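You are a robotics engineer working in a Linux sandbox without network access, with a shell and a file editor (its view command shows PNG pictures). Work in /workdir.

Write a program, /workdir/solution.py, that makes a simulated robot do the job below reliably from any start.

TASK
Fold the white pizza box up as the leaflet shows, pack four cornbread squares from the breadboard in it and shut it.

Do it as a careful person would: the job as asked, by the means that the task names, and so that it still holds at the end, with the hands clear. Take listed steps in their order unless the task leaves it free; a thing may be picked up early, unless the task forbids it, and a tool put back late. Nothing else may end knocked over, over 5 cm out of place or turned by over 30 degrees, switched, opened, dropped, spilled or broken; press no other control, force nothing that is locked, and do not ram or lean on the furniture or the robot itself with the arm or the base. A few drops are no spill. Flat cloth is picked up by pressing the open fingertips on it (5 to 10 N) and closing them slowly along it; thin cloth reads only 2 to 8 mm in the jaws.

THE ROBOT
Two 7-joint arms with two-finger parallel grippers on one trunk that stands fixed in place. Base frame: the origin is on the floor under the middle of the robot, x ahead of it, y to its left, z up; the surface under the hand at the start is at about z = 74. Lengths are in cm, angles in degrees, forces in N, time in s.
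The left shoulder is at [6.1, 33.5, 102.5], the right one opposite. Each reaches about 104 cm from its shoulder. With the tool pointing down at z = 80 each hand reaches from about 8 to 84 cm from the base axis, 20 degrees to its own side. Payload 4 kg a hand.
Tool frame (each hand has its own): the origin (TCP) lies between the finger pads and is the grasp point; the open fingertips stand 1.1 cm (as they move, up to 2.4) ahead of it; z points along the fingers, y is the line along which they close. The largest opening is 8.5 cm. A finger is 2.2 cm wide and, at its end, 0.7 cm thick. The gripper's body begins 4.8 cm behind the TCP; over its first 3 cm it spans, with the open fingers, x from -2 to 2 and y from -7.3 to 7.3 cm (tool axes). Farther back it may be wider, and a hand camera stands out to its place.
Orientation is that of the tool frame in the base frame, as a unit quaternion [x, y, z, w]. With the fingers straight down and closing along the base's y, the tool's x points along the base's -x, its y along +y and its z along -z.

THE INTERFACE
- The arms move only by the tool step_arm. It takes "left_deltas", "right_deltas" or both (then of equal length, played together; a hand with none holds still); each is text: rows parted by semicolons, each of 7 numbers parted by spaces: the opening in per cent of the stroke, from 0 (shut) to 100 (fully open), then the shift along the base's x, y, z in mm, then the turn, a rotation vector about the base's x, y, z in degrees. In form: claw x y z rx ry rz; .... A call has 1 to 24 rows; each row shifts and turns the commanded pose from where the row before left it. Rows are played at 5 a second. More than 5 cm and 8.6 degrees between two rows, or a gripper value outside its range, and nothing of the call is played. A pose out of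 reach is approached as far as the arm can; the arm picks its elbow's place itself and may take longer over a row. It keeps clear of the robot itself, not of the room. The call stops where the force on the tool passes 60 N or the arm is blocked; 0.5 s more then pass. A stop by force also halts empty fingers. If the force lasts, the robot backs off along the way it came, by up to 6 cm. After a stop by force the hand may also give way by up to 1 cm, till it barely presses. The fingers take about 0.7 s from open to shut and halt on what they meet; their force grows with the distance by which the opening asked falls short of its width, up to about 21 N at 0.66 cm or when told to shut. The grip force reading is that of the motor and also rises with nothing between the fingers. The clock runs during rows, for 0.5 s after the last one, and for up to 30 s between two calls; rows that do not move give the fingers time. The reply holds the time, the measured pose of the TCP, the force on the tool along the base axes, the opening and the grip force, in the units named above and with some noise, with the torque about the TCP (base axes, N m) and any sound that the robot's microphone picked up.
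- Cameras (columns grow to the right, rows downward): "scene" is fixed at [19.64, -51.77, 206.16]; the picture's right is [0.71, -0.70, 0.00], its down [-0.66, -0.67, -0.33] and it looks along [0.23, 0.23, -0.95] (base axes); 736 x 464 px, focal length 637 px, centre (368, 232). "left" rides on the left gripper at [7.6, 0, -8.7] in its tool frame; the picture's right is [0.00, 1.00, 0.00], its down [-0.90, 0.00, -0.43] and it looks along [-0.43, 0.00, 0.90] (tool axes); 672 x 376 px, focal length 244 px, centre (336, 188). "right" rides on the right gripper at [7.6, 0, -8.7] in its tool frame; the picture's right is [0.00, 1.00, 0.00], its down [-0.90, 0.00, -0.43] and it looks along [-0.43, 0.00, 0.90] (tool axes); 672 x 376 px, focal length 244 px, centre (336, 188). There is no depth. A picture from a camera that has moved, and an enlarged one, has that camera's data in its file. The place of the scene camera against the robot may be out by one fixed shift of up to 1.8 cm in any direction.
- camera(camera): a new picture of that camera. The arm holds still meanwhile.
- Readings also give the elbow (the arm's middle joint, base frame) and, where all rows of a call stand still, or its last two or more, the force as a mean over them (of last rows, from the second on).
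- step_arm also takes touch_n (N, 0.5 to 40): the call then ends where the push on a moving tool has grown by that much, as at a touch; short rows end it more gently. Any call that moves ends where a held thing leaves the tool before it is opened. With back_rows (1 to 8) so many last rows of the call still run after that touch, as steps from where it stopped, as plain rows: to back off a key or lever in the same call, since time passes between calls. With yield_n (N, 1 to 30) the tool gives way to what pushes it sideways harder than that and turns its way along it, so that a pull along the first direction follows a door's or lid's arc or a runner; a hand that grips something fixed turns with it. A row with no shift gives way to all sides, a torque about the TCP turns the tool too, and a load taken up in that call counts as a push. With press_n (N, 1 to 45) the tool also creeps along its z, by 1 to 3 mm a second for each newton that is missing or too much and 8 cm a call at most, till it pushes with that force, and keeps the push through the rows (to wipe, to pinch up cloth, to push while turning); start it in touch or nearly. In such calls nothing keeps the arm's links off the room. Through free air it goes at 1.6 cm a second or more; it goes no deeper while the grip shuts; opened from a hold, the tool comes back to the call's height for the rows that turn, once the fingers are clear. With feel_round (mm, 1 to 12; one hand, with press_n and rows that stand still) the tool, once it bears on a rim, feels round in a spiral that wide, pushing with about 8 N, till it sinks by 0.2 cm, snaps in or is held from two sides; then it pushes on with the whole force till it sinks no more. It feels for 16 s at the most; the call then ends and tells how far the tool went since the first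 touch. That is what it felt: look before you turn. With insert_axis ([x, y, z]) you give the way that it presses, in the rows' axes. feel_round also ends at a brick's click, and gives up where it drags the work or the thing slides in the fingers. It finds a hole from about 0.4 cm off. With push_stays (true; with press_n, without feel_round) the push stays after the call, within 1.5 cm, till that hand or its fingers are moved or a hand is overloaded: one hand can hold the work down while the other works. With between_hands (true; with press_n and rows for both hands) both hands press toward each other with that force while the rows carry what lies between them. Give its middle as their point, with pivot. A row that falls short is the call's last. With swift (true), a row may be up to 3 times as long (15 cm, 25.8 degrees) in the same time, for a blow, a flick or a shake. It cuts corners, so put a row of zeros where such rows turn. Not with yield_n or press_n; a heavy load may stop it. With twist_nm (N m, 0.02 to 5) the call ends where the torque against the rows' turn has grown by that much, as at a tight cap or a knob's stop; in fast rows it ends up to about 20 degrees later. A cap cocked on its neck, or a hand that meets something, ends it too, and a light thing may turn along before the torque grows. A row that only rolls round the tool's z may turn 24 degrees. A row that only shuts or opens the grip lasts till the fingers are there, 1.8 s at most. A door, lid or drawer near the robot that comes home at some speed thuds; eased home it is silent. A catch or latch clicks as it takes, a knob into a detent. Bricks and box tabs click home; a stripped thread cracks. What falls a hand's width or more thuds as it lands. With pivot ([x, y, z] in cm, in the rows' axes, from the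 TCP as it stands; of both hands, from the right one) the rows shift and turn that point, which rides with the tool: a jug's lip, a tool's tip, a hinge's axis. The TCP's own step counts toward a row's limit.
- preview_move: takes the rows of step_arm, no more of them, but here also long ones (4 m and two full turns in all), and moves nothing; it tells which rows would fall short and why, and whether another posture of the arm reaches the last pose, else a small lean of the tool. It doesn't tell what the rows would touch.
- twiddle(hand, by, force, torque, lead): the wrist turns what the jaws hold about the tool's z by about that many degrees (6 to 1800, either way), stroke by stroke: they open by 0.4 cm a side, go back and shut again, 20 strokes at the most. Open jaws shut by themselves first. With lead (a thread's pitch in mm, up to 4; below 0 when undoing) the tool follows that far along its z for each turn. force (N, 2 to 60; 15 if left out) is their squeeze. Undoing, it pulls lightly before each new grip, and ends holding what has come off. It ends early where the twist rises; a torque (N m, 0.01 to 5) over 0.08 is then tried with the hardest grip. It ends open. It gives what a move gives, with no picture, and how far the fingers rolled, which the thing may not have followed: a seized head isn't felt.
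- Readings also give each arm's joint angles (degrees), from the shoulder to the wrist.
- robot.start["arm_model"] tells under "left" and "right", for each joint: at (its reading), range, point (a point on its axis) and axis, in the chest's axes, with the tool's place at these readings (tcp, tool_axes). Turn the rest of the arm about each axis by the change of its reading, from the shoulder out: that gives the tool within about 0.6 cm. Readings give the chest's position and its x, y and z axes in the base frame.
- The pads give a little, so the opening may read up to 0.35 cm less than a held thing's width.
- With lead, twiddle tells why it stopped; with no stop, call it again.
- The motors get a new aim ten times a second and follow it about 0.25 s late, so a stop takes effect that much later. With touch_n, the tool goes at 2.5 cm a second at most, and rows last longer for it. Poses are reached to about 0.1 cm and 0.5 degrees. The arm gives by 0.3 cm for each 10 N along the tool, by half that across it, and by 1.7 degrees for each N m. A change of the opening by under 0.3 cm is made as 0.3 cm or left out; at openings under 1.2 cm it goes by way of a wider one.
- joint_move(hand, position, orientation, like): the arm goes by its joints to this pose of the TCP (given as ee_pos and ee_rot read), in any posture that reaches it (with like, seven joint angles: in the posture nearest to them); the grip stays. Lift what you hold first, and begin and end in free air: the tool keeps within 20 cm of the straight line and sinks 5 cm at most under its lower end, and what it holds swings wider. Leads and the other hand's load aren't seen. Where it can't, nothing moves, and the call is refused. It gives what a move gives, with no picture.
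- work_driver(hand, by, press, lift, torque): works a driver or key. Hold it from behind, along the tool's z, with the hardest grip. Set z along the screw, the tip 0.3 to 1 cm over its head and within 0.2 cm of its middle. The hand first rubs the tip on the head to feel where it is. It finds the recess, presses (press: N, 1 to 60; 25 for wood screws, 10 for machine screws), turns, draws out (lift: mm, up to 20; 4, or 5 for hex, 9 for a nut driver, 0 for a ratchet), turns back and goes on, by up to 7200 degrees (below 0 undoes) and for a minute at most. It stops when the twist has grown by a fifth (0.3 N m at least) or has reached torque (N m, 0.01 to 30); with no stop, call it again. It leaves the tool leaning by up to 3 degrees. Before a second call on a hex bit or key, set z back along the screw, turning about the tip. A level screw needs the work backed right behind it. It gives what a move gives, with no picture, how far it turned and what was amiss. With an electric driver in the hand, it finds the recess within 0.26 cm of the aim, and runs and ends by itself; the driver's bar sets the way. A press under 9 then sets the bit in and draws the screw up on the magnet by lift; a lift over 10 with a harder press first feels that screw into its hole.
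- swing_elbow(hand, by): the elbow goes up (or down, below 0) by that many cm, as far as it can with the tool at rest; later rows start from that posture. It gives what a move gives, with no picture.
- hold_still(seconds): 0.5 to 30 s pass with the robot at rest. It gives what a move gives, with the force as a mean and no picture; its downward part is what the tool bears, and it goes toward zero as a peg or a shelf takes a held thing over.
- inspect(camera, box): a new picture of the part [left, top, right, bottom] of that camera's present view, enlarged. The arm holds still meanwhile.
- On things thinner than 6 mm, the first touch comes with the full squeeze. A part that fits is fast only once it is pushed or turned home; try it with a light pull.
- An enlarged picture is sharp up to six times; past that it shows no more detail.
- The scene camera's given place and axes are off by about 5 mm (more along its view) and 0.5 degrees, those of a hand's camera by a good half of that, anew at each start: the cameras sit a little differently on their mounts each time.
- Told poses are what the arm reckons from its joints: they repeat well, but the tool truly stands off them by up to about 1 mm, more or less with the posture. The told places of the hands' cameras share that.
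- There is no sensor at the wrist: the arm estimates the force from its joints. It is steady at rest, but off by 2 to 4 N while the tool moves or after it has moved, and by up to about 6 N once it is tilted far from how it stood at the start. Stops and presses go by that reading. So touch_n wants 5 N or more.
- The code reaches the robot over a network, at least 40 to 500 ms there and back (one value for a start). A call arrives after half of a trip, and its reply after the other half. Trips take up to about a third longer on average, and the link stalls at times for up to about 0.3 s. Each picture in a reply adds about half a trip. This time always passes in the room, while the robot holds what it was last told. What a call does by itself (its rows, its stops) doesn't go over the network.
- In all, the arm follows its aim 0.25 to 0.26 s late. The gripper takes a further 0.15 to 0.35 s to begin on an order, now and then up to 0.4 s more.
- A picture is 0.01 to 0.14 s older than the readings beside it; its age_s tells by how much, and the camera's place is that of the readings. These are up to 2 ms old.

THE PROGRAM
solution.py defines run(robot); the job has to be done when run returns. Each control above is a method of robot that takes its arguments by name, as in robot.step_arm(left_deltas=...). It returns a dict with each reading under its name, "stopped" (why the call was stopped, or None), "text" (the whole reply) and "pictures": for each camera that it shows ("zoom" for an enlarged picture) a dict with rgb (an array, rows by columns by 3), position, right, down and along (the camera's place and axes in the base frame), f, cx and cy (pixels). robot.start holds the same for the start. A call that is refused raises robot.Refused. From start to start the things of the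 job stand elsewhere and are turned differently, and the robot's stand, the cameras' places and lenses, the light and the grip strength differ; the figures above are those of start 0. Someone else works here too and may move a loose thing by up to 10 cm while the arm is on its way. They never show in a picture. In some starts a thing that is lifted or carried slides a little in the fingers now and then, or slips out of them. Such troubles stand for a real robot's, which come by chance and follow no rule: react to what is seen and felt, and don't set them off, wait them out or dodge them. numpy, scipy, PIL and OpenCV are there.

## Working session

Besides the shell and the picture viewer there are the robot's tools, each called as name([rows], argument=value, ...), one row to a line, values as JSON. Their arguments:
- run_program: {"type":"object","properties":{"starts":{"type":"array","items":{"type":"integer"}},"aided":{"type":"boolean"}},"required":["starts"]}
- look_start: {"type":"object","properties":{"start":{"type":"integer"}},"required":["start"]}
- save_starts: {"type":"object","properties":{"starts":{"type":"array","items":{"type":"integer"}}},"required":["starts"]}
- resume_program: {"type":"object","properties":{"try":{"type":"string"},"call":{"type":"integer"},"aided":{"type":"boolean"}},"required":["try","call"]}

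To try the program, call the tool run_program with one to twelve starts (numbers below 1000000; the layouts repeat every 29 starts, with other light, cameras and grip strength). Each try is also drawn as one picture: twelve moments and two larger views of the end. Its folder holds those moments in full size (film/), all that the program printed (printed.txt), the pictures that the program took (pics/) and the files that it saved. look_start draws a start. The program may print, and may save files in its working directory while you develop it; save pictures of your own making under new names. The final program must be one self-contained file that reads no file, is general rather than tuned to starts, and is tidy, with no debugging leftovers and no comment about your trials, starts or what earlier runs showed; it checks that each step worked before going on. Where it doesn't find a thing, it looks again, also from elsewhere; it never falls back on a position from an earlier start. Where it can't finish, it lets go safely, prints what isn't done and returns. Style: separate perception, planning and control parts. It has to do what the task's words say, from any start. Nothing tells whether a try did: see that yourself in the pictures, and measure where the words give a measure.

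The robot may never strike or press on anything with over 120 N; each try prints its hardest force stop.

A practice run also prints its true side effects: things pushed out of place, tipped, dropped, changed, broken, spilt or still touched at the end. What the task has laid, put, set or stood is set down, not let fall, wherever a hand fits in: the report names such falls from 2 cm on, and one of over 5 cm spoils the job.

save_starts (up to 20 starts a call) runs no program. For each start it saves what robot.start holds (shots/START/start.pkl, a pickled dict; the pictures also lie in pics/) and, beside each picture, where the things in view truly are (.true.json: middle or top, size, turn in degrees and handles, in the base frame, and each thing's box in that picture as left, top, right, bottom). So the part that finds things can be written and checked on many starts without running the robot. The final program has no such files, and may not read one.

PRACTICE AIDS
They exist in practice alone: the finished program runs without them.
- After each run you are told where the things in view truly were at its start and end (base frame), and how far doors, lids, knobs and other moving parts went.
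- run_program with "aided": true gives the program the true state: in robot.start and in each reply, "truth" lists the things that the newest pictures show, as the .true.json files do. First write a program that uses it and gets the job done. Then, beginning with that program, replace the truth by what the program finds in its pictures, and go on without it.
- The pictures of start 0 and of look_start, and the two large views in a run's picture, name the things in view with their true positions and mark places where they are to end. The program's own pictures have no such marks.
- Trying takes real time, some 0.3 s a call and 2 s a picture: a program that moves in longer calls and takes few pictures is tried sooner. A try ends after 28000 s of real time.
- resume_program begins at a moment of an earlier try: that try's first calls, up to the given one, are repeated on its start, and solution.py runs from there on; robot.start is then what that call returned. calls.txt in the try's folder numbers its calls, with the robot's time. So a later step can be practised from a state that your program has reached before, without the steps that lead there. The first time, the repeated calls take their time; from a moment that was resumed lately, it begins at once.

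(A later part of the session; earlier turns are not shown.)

```bash
cd /workdir && cat src/c_plan.py
```

```text
# ======================================================================================
# Planning: hand poses are (position of the TCP, orientation, opening in cm)
# ======================================================================================
HANDS = ("left", "right")
OTHER = {"left": "right", "right": "left"}
SHOULDER = {"left": vec(6.1, 33.5, 102.5), "right": vec(6.1, -33.5, 102.5)}
UPPER_ARM, FOREARM = 42.0, 31.4
WRIST = 31.0                 # from the TCP back to the wrist joint
REACH = (26.0, 72.5)         # from shoulder to wrist
MOST_ROLL, MOST_BEND = 150.0, 117.0
REST_JOINTS = {"left": [20, 6, 0, 105, 0, 69, -20], "right": [-27, 10, 0, 101, 0, 69, 27]}
CAMERA = vec(7.6, 0, -8.7)
STROKE, PAD = 8.5, 0.6
SPRING = 22.0                # N cm with which a crease resists
GIVE = vec(0.082, 0.05)      # cm per N by which an upright hand gives sideways and upward
HAND_BALLS = np.array([      # x, y, z, radius in the tool frame
    (0, 0, 1.3, 1.1), (0, 0, -1, 1.8), (0, 2.4, -3.5, 2.0), (0, -2.4, -3.5, 2.0), (0, 4.3, -6, 2.3),
    (0, -4.3, -6, 2.3), (0, 0, -7, 3.3), (0, 0, -11, 4.2), (-3.6, 0, -10.2, 2.3), (8, 0, -10, 2.4),
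    (6.5, 2.6, -14.5, 3.0), (6.5, -2.6, -14.5, 3.0), (0, 0, -17, 4.8), (0, 0, -24, 5.0), (0, 0, -31, 6.0)])


# ---- poses and what the arms can do ----------------------------------------------------
def tip_length(opening):
    """How far the fingertips stand ahead of the TCP."""
    return np.interp(opening, [0, 2, 3.5, 5.1, 6.5, 7.5, 8.5], [2.4, 2.38, 2.27, 2.05, 1.75, 1.45, 1.1])


def leaning(x, toward=None, angle=0.0):
    """Fingers down with the camera toward x; the hand then leans by angle."""
    R = axes(-UP, x)
    return turn(np.cross(UP, toward), angle) @ R if angle else R


def tips_at(point, R, opening=0.0, x=0.0, y=0.0):
    """The pose that puts the place (x, y) of the plane of the fingertips on the point."""
    return point - R @ vec(x, y, tip_length(opening)), R, opening


def tip(pose, x=0.0, y=0.0):
    return pose[0] + pose[1] @ vec(x, y, tip_length(pose[2]))


def shifted(pose, by):
    return pose[0] + by, pose[1], pose[2]


def raised(pose, by):
    return shifted(pose, by * UP)


def backed(pose, by):
    return shifted(pose, -by * pose[1][:, 2])


def opened(pose, opening):
    return pose[0], pose[1], opening


def swing_and_twist(R):
    axis = np.cross(-UP, R[:, 2])
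    size = np.linalg.norm(axis)
    swing = axis / size * np.degrees(np.arctan2(size, -R[2, 2])) if size > 1e-6 else np.zeros(3)
    return swing, azimuth(rotation(-swing) @ R[:, 0])


def wrist_offset(hand, pose):
    return pose[0] - WRIST * pose[1][:, 2] - SHOULDER[hand]


def wrist_roll(hand, pose):
    """About the angle of the last joint: 0 with the camera away from the shoulder."""
    return wrap(swing_and_twist(pose[1])[1] - azimuth(wrist_offset(hand, pose)))


def most_roll(hand, poses):
    return max(abs(wrist_roll(hand, pose)) for pose in poses)


def elbows(wrists):
    """Where the elbow is, from the shoulder, when it stands straight above the line to the wrist."""
    span = np.linalg.norm(wrists, axis=-1, keepdims=True)
    ahead = wrists / span
    above = UP - ahead * ahead[..., 2:]
    along = np.minimum((span ** 2 + UPPER_ARM ** 2 - FOREARM ** 2) / (2 * span), UPPER_ARM)
    return along * ahead + np.sqrt(UPPER_ARM ** 2 - along ** 2) * above / np.linalg.norm(above, axis=-1, keepdims=True)


def arm_margins(wrists, fingers):
    """How far an arm is from its limits with its wrist there and its fingers pointing so; 3 degrees count as 1 cm."""
    spans, forearms = np.linalg.norm(wrists, axis=-1), wrists - elbows(wrists)
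    bends = np.degrees(np.arccos((forearms * fingers).sum(axis=-1) / np.linalg.norm(forearms, axis=-1)))
    return np.minimum(np.minimum(spans - REACH[0], REACH[1] - spans), (MOST_BEND - bends) / 3)


def reach_margin(hand, poses):
    return arm_margins(vec(*[wrist_offset(hand, pose) for pose in poses]), vec(*[pose[1][:, 2] for pose in poses])).min()


def balls(poses):
    return np.vstack([np.column_stack([pose[0] + HAND_BALLS[:, :3] @ pose[1].T, HAND_BALLS[:, 3]]) for pose in poses])


def arm_balls(hand, poses):
    """The balls of the hand and of the forearm, with the elbow straight up."""
    wrists = vec(*[wrist_offset(hand, pose) for pose in poses])
    forearms = SHOULDER[hand] + np.vstack(np.linspace(elbows(wrists), wrists, 5)[:-1])
    return np.vstack([balls(poses), np.column_stack([forearms, np.full(len(forearms), 6.5)])])


def gap(some, others):
    """The least distance between two sets of balls or points."""
    distances = np.linalg.norm(some[:, None, :3] - others[:, :3], axis=2)
    return (distances - some[:, 3:].sum(axis=1, keepdims=True) - others[:, 3:].sum(axis=1)).min(initial=np.inf)


def room_gap(room, some):
    return (room.clearance(some[..., :3]) - some[..., 3]).min(axis=-1)


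def steps_between(start, end, step):
    return max(np.linalg.norm(end[0] - start[0]) / step, np.linalg.norm(rotation_vector(end[1] @ start[1].T)) / 8.3, 1)


def part_way(start, end, part):
    return start[0] + part * (end[0] - start[0]), rotation(part * rotation_vector(end[1] @ start[1].T)) @ start[1], end[2]


def within_reach(hand, pose):
    wrist = wrist_offset(hand, pose)
    level = np.hypot(*wrist[:2])
    allowed = np.clip(level, REACH[0] + 2, np.sqrt((REACH[1] - 1) ** 2 - wrist[2] ** 2))
    return shifted(pose, (allowed / level - 1) * wrist * (1, 1, 0))


def route(hand, start, roll, goal, height, other):
    """Up to the height, across with the wrist kept in range and clear of the other hand, and down to the goal."""
    ends = [raised(pose, max(0, height - pose[0][2])) for pose in (start, goal)]
    (swing0, twist0), (swing1, twist1) = (swing_and_twist(pose[1]) for pose in ends)
    twist0 = azimuth(wrist_offset(hand, start)) + roll + wrap(wrist_roll(hand, start) - roll)
    twist1 = azimuth(wrist_offset(hand, goal)) + wrist_roll(hand, goal)
    swept = abs(twist1 - twist0) + np.linalg.norm(swing1 - swing0)
    count = int(np.ceil(max(np.linalg.norm(ends[1][0] - ends[0][0]) / 4.2, swept / 8, 1)))
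    options, obstacle = [], arm_balls(OTHER[hand], [other])
    for bow in sorted(itertools.product(range(-24, 25, 8), repeat=2), key=np.linalg.norm):
        path = [within_reach(hand, (ends[0][0] + u * (ends[1][0] - ends[0][0]) + np.sin(np.pi * u) * vec(*bow, 0),
                                    rotation(swing0 + u * (swing1 - swing0)) @ axes(-UP, heading(twist0 + u * (twist1 - twist0))),
                                    goal[2] if u else start[2]))
                for u in np.linspace(0, 1, count + 1)]
        options.append((gap(arm_balls(hand, path), obstacle) - 0.05 * np.linalg.norm(bow), path))
        if options[-1][0] > min(3, gap(arm_balls(hand, ends), obstacle) - 0.7):
            break
    return max(options, key=lambda option: option[0])[1] + [goal]


def rest_pose(hand):
    return vec(38, 22 if hand == "left" else -50, 102), leaning(EX), 0.0


def view_pose(hand, target, offset, up, opening=0.0):
    """The camera at the offset from its target, or as nearly so as the arm reaches; up is the picture's top."""
    inward = unit((SHOULDER[hand] - target) * (1, 1, 0))
    for short in range(0, 60, 3):
        eye = target + offset + short * inward
        R = axes(target - eye, up) @ turn(EY, 9)
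        pose = eye - R @ CAMERA, R, opening
        if np.linalg.norm(wrist_offset(hand, pose)) < REACH[1] - 2:
            break
    return pose


def holding_pose(box, x, y, toward, angle):
    """Shut fingertips on the flat card at (x, y), the hand leaning with its camera on top."""
    return tips_at(box.point(x, y, CARD), leaning(-toward, toward, angle), x=-0.9)


def base_hold(box, hand):
    """The left hand holds the base down from the front, the right one from the back."""
    side = -1 if hand == "left" else 1
    return holding_pose(box, -1, 4.5 * side, heading(box.yaw + side * 90 + 20), 38)


# ---- creases -----------------------------------------------------------------------------
LENGTH = {"side": WALL, "wing": TUCK, "flap": TUCK, "top": 5.22, "front": 4.92, "back": 4.89}


def along_panel(angle, radius, outside=0.0):
    """From a crease, radius along a panel at this angle and then toward its outer face."""
    return radius * vec(*cos_sin(angle)) + outside * vec(*cos_sin(angle - 90))


def on_panel(angle, radius, outside=CARD / 2):
    return vec(0, CARD / 2) + along_panel(angle, radius, outside)


class Crease:
    """A crease that lies flat on the table, seen in section: u runs outward, z upward."""

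    def __init__(self, box, panel, along=0.0, flip=1):
        _, middle, out, _ = PANELS[panel]
        self.panel, self.out = panel, box.R @ out
        self.axis = flip * np.cross(UP, self.out)
        self.origin = box.point(*middle) + along * np.cross(UP, self.out)
        self.length = LENGTH[panel if isinstance(panel, str) else panel[0]]

    @classmethod
    def for_hand(cls, hand, box, panel, along=0.0):
        """With the hand the way round that rolls its wrist less."""
        return min((cls(box, panel, along, flip) for flip in (1, -1)), key=lambda crease: most_roll(hand, [crease.push(5, 0)]))

    def tips(self, u, z, lean=0.0, opening=0.0, inward=0.0):
        """Fingertips at (u, z), the hand leaning outward; inward picks a place across the tips."""
        R = leaning(self.axis, self.out, lean)
        return tips_at(self.origin + u * self.out + z * UP, R, opening, y=-inward * np.sign(R[:, 1] @ self.out))

    def push(self, u, z, lean=0.0):
        """The inner edge of the shut fingertips at (u, z)."""
        return self.tips(u, z, lean, inward=PAD)

    def straddle(self, outer, lean, opening, squeeze=0.0):
        """Open fingers with the outer one's tip at the given place."""
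        return opened(self.tips(*outer, lean, opening, inward=-opening / 2), max(0.0, opening - squeeze))

    def on_edge(self, angle, thrust, spring, lean=0.0):
        """A finger that bears on the free edge with the thrust and carries it against its spring."""
        return self.push(*(on_panel(angle, self.length, 0.1) - GIVE * along_panel(angle, thrust, spring)), lean)

    def stroke(self, angle, thrust, part=1.0):
        """Like on_edge, with the forces that keep the finger from slipping at this angle."""
        spring = SPRING / self.length * min(1.0, angle / 26)
        if angle > 90:
            thrust = min(thrust, spring / np.tan(np.radians(angle - 90)))
        return self.on_edge(angle, part * thrust, part * spring, np.interp(angle, [87, 130], [0, 12]))

    def sweep(self, angle, part=1.0):
        """A finger that comes from under the raised panel and pushes on its outer face."""
        if angle <= 90:
            place = vec(on_panel(angle, self.length)[0] + 0.65,
                        np.interp(cos_sin(angle)[1], [0.42, 1], [0.3, self.length - 1.25]))
        else:
            place = on_panel(angle, self.length - 0.9) + np.interp(angle, [90, 125], [1, 0]) * vec(0.65, -0.5)
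        spring = part * SPRING / self.length * np.clip((angle - 25) / 20, 0, 1)
        return self.push(*(place - GIVE * along_panel(angle, 0, spring)), np.interp(angle, [87, 130], [0, 12]))

    def outline(self, top):
        """A few poses that stand for the whole of folding the panel to this angle."""
        start = self.push(self.length + 1.5, 0)
        return [start, raised(start, 10)] + [self.stroke(angle, 0, 0) for angle in np.linspace(60, top, 4)]


def rest_angle(top):
    """Where card comes to rest that has been held bent to this angle."""
    return 0.657 * (top - 12.5)


def plan_holds(box, room, panel, along):
    """Ways for the left hand to hold the blank behind this place of a crease: (score, pose, its balls)."""
    _, middle, out, _ = PANELS[panel]
    rims = np.vstack([box.folded({panel: angle}).rims() for angle in (85, 125)])
    standing = rims[rims[:, 2] > TABLE_Z + 1]
    holds = []
    for back, aside, swing, angle in itertools.product((7, 9, 11, 13), (-3, 0, 3), range(-60, 61, 12), (30, 38, 46, 52)):
        spot = vec(*middle, 0) - back * out + (along + aside) * np.cross(UP, out)
        hold = holding_pose(box, *spot[:2], heading(azimuth(SHOULDER["left"] - box.point(*spot)) + swing), angle)
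        parts, margin = balls([hold]), reach_margin("left", [hold, raised(hold, 2)])
        if margin > 0.3 and abs(along + aside) < (9 if panel in SIDES else 6.5):
            clear = min(gap(parts, standing), room_gap(room, parts), 1)
            cost = 0.3 * abs(aside) + 0.06 * angle + 0.1 * back + 0.01 * abs(swing)
            holds += [(min(margin, 3) + 3 * clear - cost, hold, parts)] * int(clear > -0.5)
    return holds


def plan_fold(box, room, panels, tops, failures):
    """How the right hand folds one of these panels while the left holds the blank: (crease, hold, top).

    After failures, the next best place along the creases is taken.
    """
    options = []
    for panel in panels:
        for along in (-5.5, -3, 0, 3, 5.5) if panel in SIDES else (-3, 0, 3):
            holds = plan_holds(box, room, panel, along)
            for flip, top in itertools.product((1, -1), tops):
                crease = Crease(box, panel, along, flip)
                work = crease.outline(top)
                parts, margin = balls(work), reach_margin("right", work)
                clear = min(room_gap(room, parts), tip(work[0])[0] - NEAREST_X + 1.5, 1.5)
                if margin > 1 and clear > -0.7 and most_roll("right", work) < MOST_ROLL:
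                    own = min(margin, 4) + 2 * clear + 0.04 * top - 0.15 * abs(along)
                    gaps = [gap(parts, held) for _, _, held in holds]
                    options += [(own + score + min(between, 3) + 2 * min(between, 1), crease, hold, top)
                                for (score, hold, _), between in zip(holds, gaps)
                                if between > -0.8 and backed(hold, WRIST)[0][1] > work[0][0][1] + 4]
    if not options:
        raise OutOfReach("the hands can't both reach the box")
    best = {}
    for option in sorted(options, key=lambda option: -option[0]):
        best.setdefault(tuple(option[1].origin), option[1:])
    return list(best.values())[failures % min(len(best), 3)]


class Ear:
    """Poses of a hand that takes an ear from above and turns it about its upright crease."""
    TOP = 142

    def __init__(self, hand, box, panel):
        self.box, self.panel, self.start = box, panel, float(np.clip(box.angle(panel), -8, 60))
        rolls = {}
        for self.flip in (1, -1):
            rolls[self.flip] = most_roll(hand, self.outline())
        self.flip = min(rolls, key=rolls.get)

    def pose(self, angle, height=2.7, opening=0.0, wall=90.0):
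        _, sx, sy = self.panel
        R, t = self.box.folded({("side", sx): wall, self.panel: angle}).frame(self.panel)
        return tips_at(R @ vec(sx * (SIDE_X + height), sy * (EAR_Y + 3.6), CARD / 2) + t, R @ axes(-sx * EX, self.flip * EY), opening)

    def approach(self, height):
        return self.pose(self.start, height, 3.5, self.box.angle(("side", self.panel[1])))

    def outline(self):
        return [self.pose(angle) for angle in np.linspace(0, self.TOP, 5)] + [self.pose(0, 8)]


class Front:
    """Poses of the left hand that roll the front wall, its top and the inner wall over the ears."""

    def __init__(self, box):
        self.box = box
        self.near, self.far = (Crease.for_hand("left", box, "front", along) for along in (3, -4.5))

    @staticmethod
    def inner_point(wall, bend, radius, outside=0.0):
        """A place on the inner wall when it is bent by this much against the front wall."""
        top = np.interp(bend, [60, 110, 143, 155, 165, 172, 180], [0, 10, 12, 36, 56, 70, 90])
        return on_panel(wall, LENGTH["front"], 0) + along_panel(wall + top, 0.64) + along_panel(wall + bend, radius, outside)

    def grip(self, wall, bend, radius=2.2, opening=0.0):
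        return self.near.tips(*self.inner_point(wall, bend, radius), 90 - wall - bend, opening)

    def scoop(self):
        """The open hand gets one finger under the front wall and sets it upright."""
        under = [self.far.straddle(place, 50, STROKE) for place in ((8, 6), (7, 2), (3.9, 2))]
        up = [self.far.straddle(on_panel(wall, 4.3), np.interp(wall, [50, 84], [55, 70]) if wall > 50 else 50 + (wall - 30) / 4, STROKE)
              for wall in np.linspace(30, 84, 10)]
        return under + up + [self.far.straddle(on_panel(84, 4.3), 70, opening) for opening in np.linspace(8.1, 4.9, 9)]

    def roll(self):
        """The other finger then turns the inner wall down, till both pinch the double wall."""
        path = []
        for bend in range(45, 181, 5):
            wall = np.interp(bend, [45, 90, 130, 165], [84, 85, 88, 91])
            inner = self.inner_point(wall, bend, np.interp(bend, [80, 180], [3.8, 3.3]), CARD / 2)
            outer = on_panel(wall, np.interp(bend, [45, 90, 120, 145, 180], [4.3, 3.8, 2.7, 1.9, 1.7]))
            across, sag = inner - outer, vec(0, np.interp(bend, [60, 100, 130, 160], [0, 0.3, 0.2, 0]))
            path += [self.far.straddle(outer - sag, max(0, azimuth(across * (-1, 1))), np.linalg.norm(across),
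                                         np.interp(bend, [60, 100], [0, 0.2]))] * 2
        return path

    def top(self):
        """The right fingertips on the top of the double wall."""
        R = leaning(-self.box.R @ EY, self.box.R @ EX, 20)
        return tips_at(self.box.point(7, 0.5 - BASE_Y, 5.55), R, y=-PAD * np.sign(R[2, 1]))


class Lid:
    """Poses for the lid; its angle is that of the back wall and of its own crease together."""
    SPAN, LENGTH = 7.5, FLAP_Y - LID_Y

    def __init__(self, box):
        self.box, self.crease = box, Crease.for_hand("right", box, "back")
        self.out = self.crease.out

    @staticmethod
    def point(angle, radius, outside=0.0, wall=90.0):
        return on_panel(min(angle, wall), LENGTH["back"], 0) + along_panel(angle, radius, outside)

    def flap_point(self, angle, flap, radius, outside=0.0, wall=90.0):
        return self.point(angle, self.LENGTH, 0, wall) + along_panel(angle + flap, radius, outside)

    def base_hold(self):
        """The left fingertips hold the empty box down, from the side."""
        return holding_pose(self.box, -1, -2, self.box.R @ EX, 38)

    def wall_hold(self):
        """The left fingertips hold the full box down by the top of its front wall, out of the lid's way."""
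        holds = [raised(holding_pose(self.box, 5 * sx, 0.32 - BASE_Y, heading(self.box.yaw - 90 + 55 * sx), 46), WALL)
                 for sx in (1, -1)]
        return max(holds, key=lambda hold: min(reach_margin("left", [hold, backed(hold, 5)]), 7))

    def by_flap(self, angle, flap, radius=2.4, opening=0.0):
        """The right hand on the flap; a slight pull keeps the lid in line with the back wall."""
        pull = along_panel(angle, np.interp(angle, [0, 60], [0, 0.3]))
        place = self.flap_point(angle, flap, radius, wall=min(0.9 * angle, 89)) + pull
        return self.crease.tips(*place, 90 - angle - flap, opening)

    def astride(self, angle):
        """One finger of the open right hand on the lid; near the end the other backs the back wall."""
        if angle >= 146:
            behind = vec(0.25, 3.8)
            place = min((self.point(angle, radius, CARD / 2) for radius in np.arange(4, 9, 0.05)),
                        key=lambda place: abs(np.linalg.norm(place - behind) - self.SPAN))
            lean = azimuth((place - behind) * (-1, 1))
        else:
            place = self.point(angle, np.interp(angle, [40, 70, 100, 146], [16, 14.5, 11, 6.15]), CARD / 2)
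            lean = np.interp(angle, [40, 90, 146], [60, 50, 42])
        return self.crease.tips(*place, lean, self.SPAN, inward=self.SPAN / 2 + np.interp(angle, [100, 140], [0.6, 0]))

    def behind(self, angle):
        """The open right hand behind the slanting lid, where it can come down past the flap."""
        return shifted(self.astride(angle), 4 * self.out)

    def finger(self, u, z):
        """The edge of the left fingertips, from the front, at this place of the back crease's section."""
        return tips_at(self.box.point(0, BASE_Y + u, z), leaning(-self.out, -self.out, 10), x=-1.1)

    def tucking(self, angle, flap):
        return self.finger(*self.flap_point(angle, flap, 3.0, CARD / 2))


# ---- squares -----------------------------------------------------------------------------
SLOTS = ((-3.4, 3.5), (3.4, 3.5), (-3.4, -3.0), (3.4, -3.0))


def square_grip(foot, ahead, tilt, opening):
    return tips_at(foot + 1.3 * UP + 0.85 * np.tan(np.radians(tilt)) * ahead, leaning(ahead, -ahead, tilt), opening)


def plan_transfer(square, others, box, slot):
    """How the left hand takes a square and sets it down in the box: (grip with the fingers still open, place)."""
    rims = box.rims()
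    standing = rims[rims[:, 2] > TABLE_Z + 1]
    options = []
    for quarter, tilt, play in itertools.product(range(4), range(10, 23 if slot[1] < 0 else 39, 4), (1.5, 0.9)):
        width = square.size[1 - quarter % 2]
        grip = square_grip(square.foot, heading(square.yaw + 90 * quarter), tilt, width)
        place = square_grip(box.point(*slot, CARD + 0.1), box.R @ EY, tilt, width)
        margin = reach_margin("left", [grip, raised(grip, 7), place, raised(place, 7)])
        fingers = vec(*[tip(backed(grip, back), x, side * ((width + play) / 2 + thick))
                        for x in (-1.1, 0, 1.1) for side in (1, -1) for back, thick in ((0, 0), (0, 0.7), (0.65, 1.25))])
        room = min([gap(fingers, standing), gap(balls([grip])[4:], standing)] + [other.distance(fingers) for other in others])
        if margin > 0.5 and room > 0.2 and most_roll("left", [grip]) < MOST_ROLL:
            score = min(margin, 3) + 3 * min(room, 0.7) + 1.5 * play - 0.06 * tilt - 3 * width - 0.005 * most_roll("left", [grip])
            options.append((score, opened(grip, width + play), place))
    return max(options, key=lambda option: option[0])[1:] if options else None


def choose_square(squares, box, slot, failures):
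    """The farthest square that the left hand can take to this place (after failures, another), and its grip on it."""
    options = []
    for square in sorted(squares, key=lambda square: -np.linalg.norm(square.foot - SHOULDER["left"])):
        plan = slot and plan_transfer(square, [other for other in squares if other is not square], box, slot)
        if plan:
            options.append((square, plan[0]))
    if not options:
        raise Trouble("no square can be brought into the box")
    return options[failures // 2 % len(options)]


def free_slot(box, packed):
    """A place in the box for the next square, as near to one of the usual four as there is room."""
    taken = [box.local(square.foot) for square in packed]
    places = [(np.hypot(x - slot[0], y - slot[1]) + 0.1 * index, (x, y))
              for index, slot in enumerate(SLOTS)
              for x in slot[0] + np.arange(-3, 3.1, 0.25) for y in slot[1] + np.arange(-3, 3.1, 0.25)
              if abs(x) < 4.2 and -4.3 < y < 5.4
              and all(abs(x - other[0]) > 6.2 or abs(y - other[1]) > 5.7 for other in taken)]
    return min(places)[1] if places else None


# ---- where on the table the box is worked on -----------------------------------------------
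def side_work(box):
    toward = heading(azimuth(SHOULDER["left"] - box.centre))
    right = Crease.for_hand("right", box, min(SIDES, key=box.angle)).outline(150)
    return {"left": [holding_pose(box, 0, 0, toward, 30), base_hold(box, "left")], "right": right}


def wall_work(box):
    front = Front(box)
    right = [base_hold(box, "right"), front.top()]
    left = [base_hold(box, "left"), front.grip(0, 66), front.grip(58, 62)]
    left += Crease.for_hand("left", box, "top").outline(90) + front.scoop()[::3] + front.roll()[::18]
    for sx in (1, -1):
        right += Ear("right", box, ("ear", sx, 1)).outline()
        left += Ear("left", box, ("ear", sx, -1)).outline()
    return {"left": left, "right": right}


def lid_work(box):
    lid, toward = Lid(box), heading(azimuth(SHOULDER["left"] - box.point(0, 22)))
    right = [lid.by_flap(angle, 45) for angle in (0, 50, 105)] + [lid.behind(28), lid.astride(171)]
    for panel in WINGS + ["flap"]:
        right += Crease.for_hand("right", box, panel).outline(120)
    left = [raised(holding_pose(box, 0, 22, toward, 42), 8), lid.base_hold(), backed(lid.wall_hold(), 5), lid.tucking(149, 40)]
    left += [raised(square_grip(box.point(*slot), box.R @ EY, 14, 5), 7) for slot in SLOTS]
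    return {"left": left, "right": right}


def carried(points, places):
    """Points given in the box's frame, in the room for each of the places (x, y, yaw)."""
    c, s = (value[..., None] for value in cos_sin(places[..., 2]))
    x, y, z = points[:, :3].T
    return np.stack([places[..., :1] + c * x - s * y, places[..., 1:2] + s * x + c * y, TABLE_Z + z + 0 * c], axis=-1)


def shortfall(value, wanted):
    return np.maximum(0, wanted - value) ** 2


def plan_place(box, room, work, awkward):
    """Where both hands have the most room and reach for the work, away from awkward places; None if the box is there."""
    usual = box.moved(48, -20, 180)
    places = vec(*itertools.product(range(36, 57), range(-36, -3), range(150, 211, 5)), (*box.centre[:2], box.yaw))

    def everywhere(points):
        return carried(usual.local(points[:, :3]), places)

    cost = 0.004 * ((places[:, 0] - 48) ** 2 + (places[:, 1] + 20) ** 2 + wrap(places[:, 2] - 180) ** 2)
    for other in awkward:
        cost += 30 * np.exp(-((places[:, :2] - other.centre[:2]) ** 2).sum(axis=1) / 20 - wrap(places[:, 2] - other.yaw) ** 2 / 200)
    cost += 6 * shortfall(room.clearance(everywhere(usual.rims())).min(axis=1), 1.5)
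    for hand, poses in work(usual).items():
        parts = balls(poses)
        parts = parts[parts[:, 2] - parts[:, 3] < TABLE_Z + 14]
        wrists = everywhere(vec(*[SHOULDER[hand] + wrist_offset(hand, pose) for pose in poses]))
        tips = everywhere(vec(*map(tip, poses)))
        fingers = (tips - wrists) / np.linalg.norm(tips - wrists, axis=2, keepdims=True)
        cost += 2 * shortfall(arm_margins(wrists - SHOULDER[hand], fingers).min(axis=1), 2.5)
        cost += shortfall((room.clearance(everywhere(parts)) - parts[:, 3]).min(axis=1), 1.5)
        cost += 2 * shortfall(np.where(tips[..., 2] < TABLE_Z + 1, tips[..., 0], np.inf).min(axis=1), NEAREST_X)
    step = abs(places[cost.argmin()] - places[-1])
    near = max(step[:2]) < 1.2 and abs(wrap(step[2])) < 3.5
    return None if near or cost[-1] < cost.min() + 2.5 else box.moved(*places[cost.argmin()])


def plan_slide(box, goal, room):
    """How the right hand slides the box to the goal by a raised side: (crease, path of the grip)."""
    turned = wrap(goal.yaw - box.yaw)
    u = np.linspace(0, 1, int(max(np.linalg.norm(goal.centre - box.centre) / 1.5, abs(turned) / 4, 6)) + 1)[:, None]
    bows = vec(*itertools.product(range(-12, 13, 3), range(-12, 13, 3), (-0.9, -0.45, 0, 0.45, 0.9)))[:, None]
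    places = (vec(*box.centre[:2], box.yaw) + u * vec(*(goal.centre - box.centre)[:2], turned)
              + u * (1 - u) * bows * (4, 4, turned))

    def everywhere(points):
        return carried(box.local(points[:, :3]), places)

    rims = everywhere(box.rims()[::2])
    cost = 0.01 * np.abs(bows[:, 0]) @ (1, 1, 5) + shortfall(room.clearance(rims).min(axis=2), 1.5).mean(axis=1) * 10
    cost += shortfall(rims[..., 0].min(axis=(1, 2)), 17) + shortfall(places[..., 0].min(axis=1), NEAREST_X + 5)
    options = []
    for sx, flip in itertools.product((1, -1), repeat=2):
        if box.angle(("side", sx)) > 52:
            crease = Crease(box, ("side", sx), 0, flip)
            grip = crease.tips(0, 2.4)
            wrists = everywhere(vec(SHOULDER["right"] + wrist_offset("right", grip)))[:, :, 0] - SHOULDER["right"]
            bearing = np.degrees(np.arctan2(wrists[..., 1], wrists[..., 0]))
            roll = np.abs(wrist_roll("right", grip) + places[..., 2] - box.yaw - bearing + bearing[:, :1]).max(axis=1)
            parts = balls([grip])
            total = (cost + shortfall(arm_margins(wrists, -UP).min(axis=1), 2) + 0.002 * roll
                     + shortfall(MOST_ROLL, roll) + shortfall((room.clearance(everywhere(parts)) - parts[:, 3]).min(axis=(1, 2)), 0.5))
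            path = [Crease(box.moved(*place), ("side", sx), 0, flip).tips(0, 2.4) for place in places[total.argmin()]]
            options.append((total.min(), crease, path))
    return min(options, key=lambda option: option[0])[1:]
```

```bash
cd /workdir && cat src/d_ctrl.py
```

```text
# ======================================================================================
# Control: the arms
# ======================================================================================
class Arms:
    """Plays paths of poses on the robot and keeps track of what it was last told."""

    def __init__(self, robot):
        self.robot, self.reading, self.clicks = robot, robot.start, 0
        self.aim = {hand: self.pose(hand) for hand in HANDS}

    def pose(self, hand):
        return (vec(*self.reading[hand + "_ee_pos"]), Rotation.from_quat(self.reading[hand + "_ee_rot"]).as_matrix(),
                float(np.clip(self.reading[hand + "_grip_width"], 0, STROKE)))

    def width(self, hand):
        return self.pose(hand)[2]

    def squeeze(self, hand):
        return self.reading[hand + "_gripper_force"]

    def force(self, hand):
        return vec(*self.reading[hand + "_ft_force"])

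    def call(self, name, **arguments):
        try:
            reply = getattr(self.robot, name)(**arguments)
        except self.robot.Refused as refusal:
            raise Trouble("the robot refused a call: %s" % refusal)
        if "left_ee_pos" in reply:
            self.reading = reply
        self.clicks += reply["text"].count("click")
        return reply

    def wait(self, seconds):
        self.call("hold_still", seconds=seconds)

    def rows(self, hand, path):
        return "; ".join(" ".join("%.4f" % number for number in (
            100 * end[2] / STROKE, *(10 * (end[0] - start[0])), *rotation_vector(end[1] @ start[1].T)))
            for start, end in zip([self.aim[hand]] + path, path))

    def follow(self, paths, step=3.0, **options):
        """Moves hands along paths of equal length, in rows of at most step cm.

        It goes on when something slides out from between the fingers; whether that matters is for the caller to check.
        """
        rows, last = [], self.aim
        for poses in zip(*paths.values()):
            goal = dict(zip(paths, poses))
            count = int(np.ceil(max(steps_between(last[hand], goal[hand], step) for hand in goal) - 1e-6))
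            rows += [{hand: part_way(last[hand], goal[hand], (index + 1) / count) for hand in goal} for index in range(count)]
            last = goal
        for first in range(0, len(rows), 24):
            part = rows[first:first + 24]
            reply = self.call("step_arm", **options,
                              **{hand + "_deltas": self.rows(hand, [row[hand] for row in part]) for hand in paths})
            self.aim.update(part[-1])
            if reply["stopped"] or "out of reach" in reply["text"]:
                wanted = dict(self.aim)
                for hand in HANDS:
                    if reply["stopped"] or hand + " hand out of reach" in reply["text"]:
                        self.settle(hand)
                slid = re.search(r"row (\d+).*held thing left", reply["text"])
                if not reply["stopped"]:
                    raise OutOfReach("a place is out of reach")
                if not slid:
                    raise Trouble("a move was cut short (%s)" % reply["stopped"])
                for hand in set(HANDS) - set(paths):
                    self.move(hand, [wanted[hand]], 0.5)
                left_over = rows[min(first + int(slid[1]), len(rows) - 1):]
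                return self.follow({hand: [row[hand] for row in left_over] for hand in paths}, step, **options)

    def move(self, hand, path, step=3.0, **options):
        self.follow({hand: path}, step, **options)

    def settle(self, hand):
        """Takes the measured pose as the aim; for a hand that touches nothing."""
        self.aim[hand] = opened(self.pose(hand), self.aim[hand][2])

    def grip(self, hand, opening):
        self.move(hand, [opened(self.aim[hand], opening)])

    def travel(self, hand, goal, height=88.0, step=4.6, **options):
        roll = self.reading[hand + "_joint angles"][6] * (-1 if hand == "left" else 1)
        path = route(hand, self.aim[hand], roll, goal, height, self.aim[OTHER[hand]])
        self.move(hand, path + [goal], step, **options)
        self.settle(hand)

    def rest(self, hand):
        """Takes a hand out of the way and unwinds its arm, whose joints stray in the course of the work."""
        goal = rest_pose(hand)
        try:
            if np.linalg.norm(self.aim[hand][0] - goal[0]) > 1:
                self.travel(hand, goal)
            if abs(self.reading[hand + "_joint angles"][2]) < 20:
                return
        except Trouble:
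            if self.aim[hand][0][2] < goal[0][2] - 5:
                self.move(hand, [raised(self.aim[hand], goal[0][2] - self.aim[hand][0][2])])
        self.call("joint_move", hand=hand, position=goal[0].tolist(),
                  orientation=Rotation.from_matrix(goal[1]).as_quat().tolist(), like=REST_JOINTS[hand])
        self.settle(hand)

    def lower(self, hand, pose, force=12):
        """The last way in, which is given up if the hand meets something with this force."""
        self.move(hand, [pose], force / 30, touch_n=force)

    def press(self, hand, pose, force, sideways):
        """Bears down on the place with the force, and sideways with the given one."""
        self.move(hand, [raised(pose, 0.5)], 1.5)
        idle, give = self.force(hand), 0.08 * np.eye(3) - 0.04 * np.outer(pose[1][:, 2], pose[1][:, 2])
        offset = felt = np.zeros(3)
        for part in (0.4, 0.8, 1, 1, 1):
            offset = offset - give @ (part * (force * UP - sideways) - felt)
            offset *= min(1, 3.2 / np.linalg.norm(offset))
            self.move(hand, [shifted(pose, offset)], 0.4)
            felt = self.force(hand) - idle
        if felt[2] < force / 2:
            raise Trouble("the %s hand finds nothing to hold down" % hand)

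    def lift_off(self, hand):
        """Takes the load off a pressing finger and draws it back."""
        here = opened(self.pose(hand), self.aim[hand][2])
        self.move(hand, [raised(here, 0.1), raised(here, 0.6)], 0.4)
        self.move(hand, [within_reach(hand, backed(raised(here, 2), 7))])

    def let_go(self):
        """Frees both hands from whatever they touch or hold and takes them away."""
        def unload(hand):
            self.move(hand, [opened(self.pose(hand), self.aim[hand][2])], 0.4)
            if self.aim[hand][2] < self.width(hand) - 0.1:
                self.grip(hand, min(self.width(hand) + 1.5, STROKE))

        def draw_back(hand):
            if self.aim[hand][0][2] < 94:
                self.move(hand, [backed(raised(self.aim[hand], 0.5), 1), backed(raised(self.aim[hand], 1), 7)], 1.0)

        for act, hand in itertools.product((unload, draw_back, self.rest, self.rest), HANDS):
            try:
                act(hand)
            except Trouble:
                continue


# ======================================================================================
# Control: looking
# ======================================================================================
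SURVEY = {"right": (vec(56, -22, TABLE_Z), (120, 0, -120)), "left": (vec(56, 4, TABLE_Z), (70, -50))}
VIEW_HEIGHT = 41.0
STRAY_WOOD = 6.0             # square cm of table that may seem to show where the box is


class Eyes:
    """Takes pictures and keeps what is known of the box, the squares and the room."""

    def __init__(self, arms):
        self.arms, self.errors = arms, {camera: np.zeros(6) for camera in HANDS + ("scene",)}
        self.casts, self.box, self.room = {}, None, None
        self.squares, self.alarm, self.tolerance = [], 0.0, STRAY_WOOD

    def view(self, camera):
        picture = self.arms.call("camera", camera=camera)["pictures"][camera]
        view = View(picture, self.errors[camera], None if camera == "scene" else self.arms.width(camera), self.casts.get(camera))
        self.casts[camera] = view.cast
        return view

    def view_from(self, hand, target, offset, up):
        self.arms.travel(hand, view_pose(hand, target, offset, up), 92)
        return self.view(hand)

    def look_round(self, hand, shift):
        target, rolls = SURVEY[hand]
        self.arms.rest(OTHER[hand])
        return [self.view_from(hand, target + shift, VIEW_HEIGHT * UP, heading(azimuth(target - SHOULDER[hand]) + roll))
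                for roll in rolls]

    def survey(self):
        """Finds the flat blank and, by it, how the cameras sit; then what else is on the table."""
        for shift in (0 * EX, -14 * EY, 8 * EX + 12 * EY):
            views = self.look_round("right", shift)
            box, share = fit_box(views, search_box(views, Box(60, -20, 0), range(0, 360, 5), 60), with_camera=True)
            if share > 0.6:
                self.box, self.errors["right"] = box, views[0].error
                break
        else:
            raise Trouble("the flat box is not in sight")
        self.arms.rest("right")
        others = {"scene": [self.view("scene")], "left": self.look_round("left", 0 * EX)}
        for camera, doubt in (("scene", 4), ("left", 1)):
            self.errors[camera] = calibrate(others[camera], box, doubt)
        self.squares = merged(square for view in others["left"] + views for square in find_squares(view, box))
        self.room = Room(views + others["left"] + others["scene"], box, self.squares)
        self.arms.rest("left")

    def look_at_box(self, aside):
        middle = self.box.rims().mean(axis=0) * (1, 1, 0) + TABLE_Z * UP
        up = self.box.R @ EX * np.sign(self.box.R[:, 0] @ (middle - SHOULDER["right"]))
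        across = 3 * up + aside * 8 * self.box.R @ EY
        try:
            return [self.view_from("right", middle, VIEW_HEIGHT * UP + side * across, up) for side in (1, -1)]
        except Trouble:
            return [self.view("right")]
        finally:
            self.arms.rest("right")

    def find_box(self, changed=()):
        """Measures where the box is and how it is folded; the changed creases may be at any angle."""
        self.arms.rest("left")
        before = self.box
        for aside, enough in ((1, 0.7), (-1, 0.7), (0, 0.63), (1, 0.56)):
            box, share = refit_box(self.look_at_box(aside), self.box, changed)
            if share > enough:
                self.box = box
                if np.linalg.norm(box.point(0, 20) - before.point(0, 20)) + np.linalg.norm(box.centre - before.centre) < 1.5:
                    self.tolerance = max(self.tolerance, 1.5 * self.alarm)
                self.alarm = 0.0
                return
            self.box = box if share > 0.5 else search_box([self.view("scene")], self.box, range(0, 360, 5), 60)
        raise Trouble("the box is not in sight")

    def confirm(self, *hands):
        """Makes sure that the box is still where it was; an alarm that proves false raises the tolerance."""
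        for camera in ("scene",) + hands:
            in_view = balls([self.arms.pose(hand) for hand in HANDS if hand != camera])
            area = wood_instead(self.view(camera), self.box, in_view)
            if area > self.tolerance:
                self.alarm = area
                raise Trouble("the box seems to have been moved")

    def find_packed(self):
        view = self.view_from("left", self.box.centre, 34 * UP - 2 * self.box.R @ EY, EX + 0.4 * self.box.R @ EY)
        return find_squares(view, self.box, packed=True)

    def find_loose(self):
        """The squares outside the box: first where some were last seen, then all around."""
        known = [np.mean([square.foot for square in self.squares], axis=0)] if self.squares else []
        for target in known + [vec(x, y, TABLE_Z) for x, y in ((62, 10), (52, -4), (72, 0), (56, 24), (62, -18))]:
            view = self.view_from("left", target, 30 * UP, unit((target - SHOULDER["left"]) * (1, 1, 0)))
            squares = find_squares(view, self.box)
            if squares:
                self.squares = squares
                return squares
        raise Trouble("no more squares are in sight")

    def find_again(self, square):
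        """The square as the left hand sees it from close by, and the others around it."""
        seen = find_squares(self.view("left"), self.box)
        for found in seen:
            if np.linalg.norm(found.foot - square.foot) < 2:
                return found, [other for other in merged(seen + self.squares) if other is not found]
        raise Trouble("the square is no longer where it was")
```

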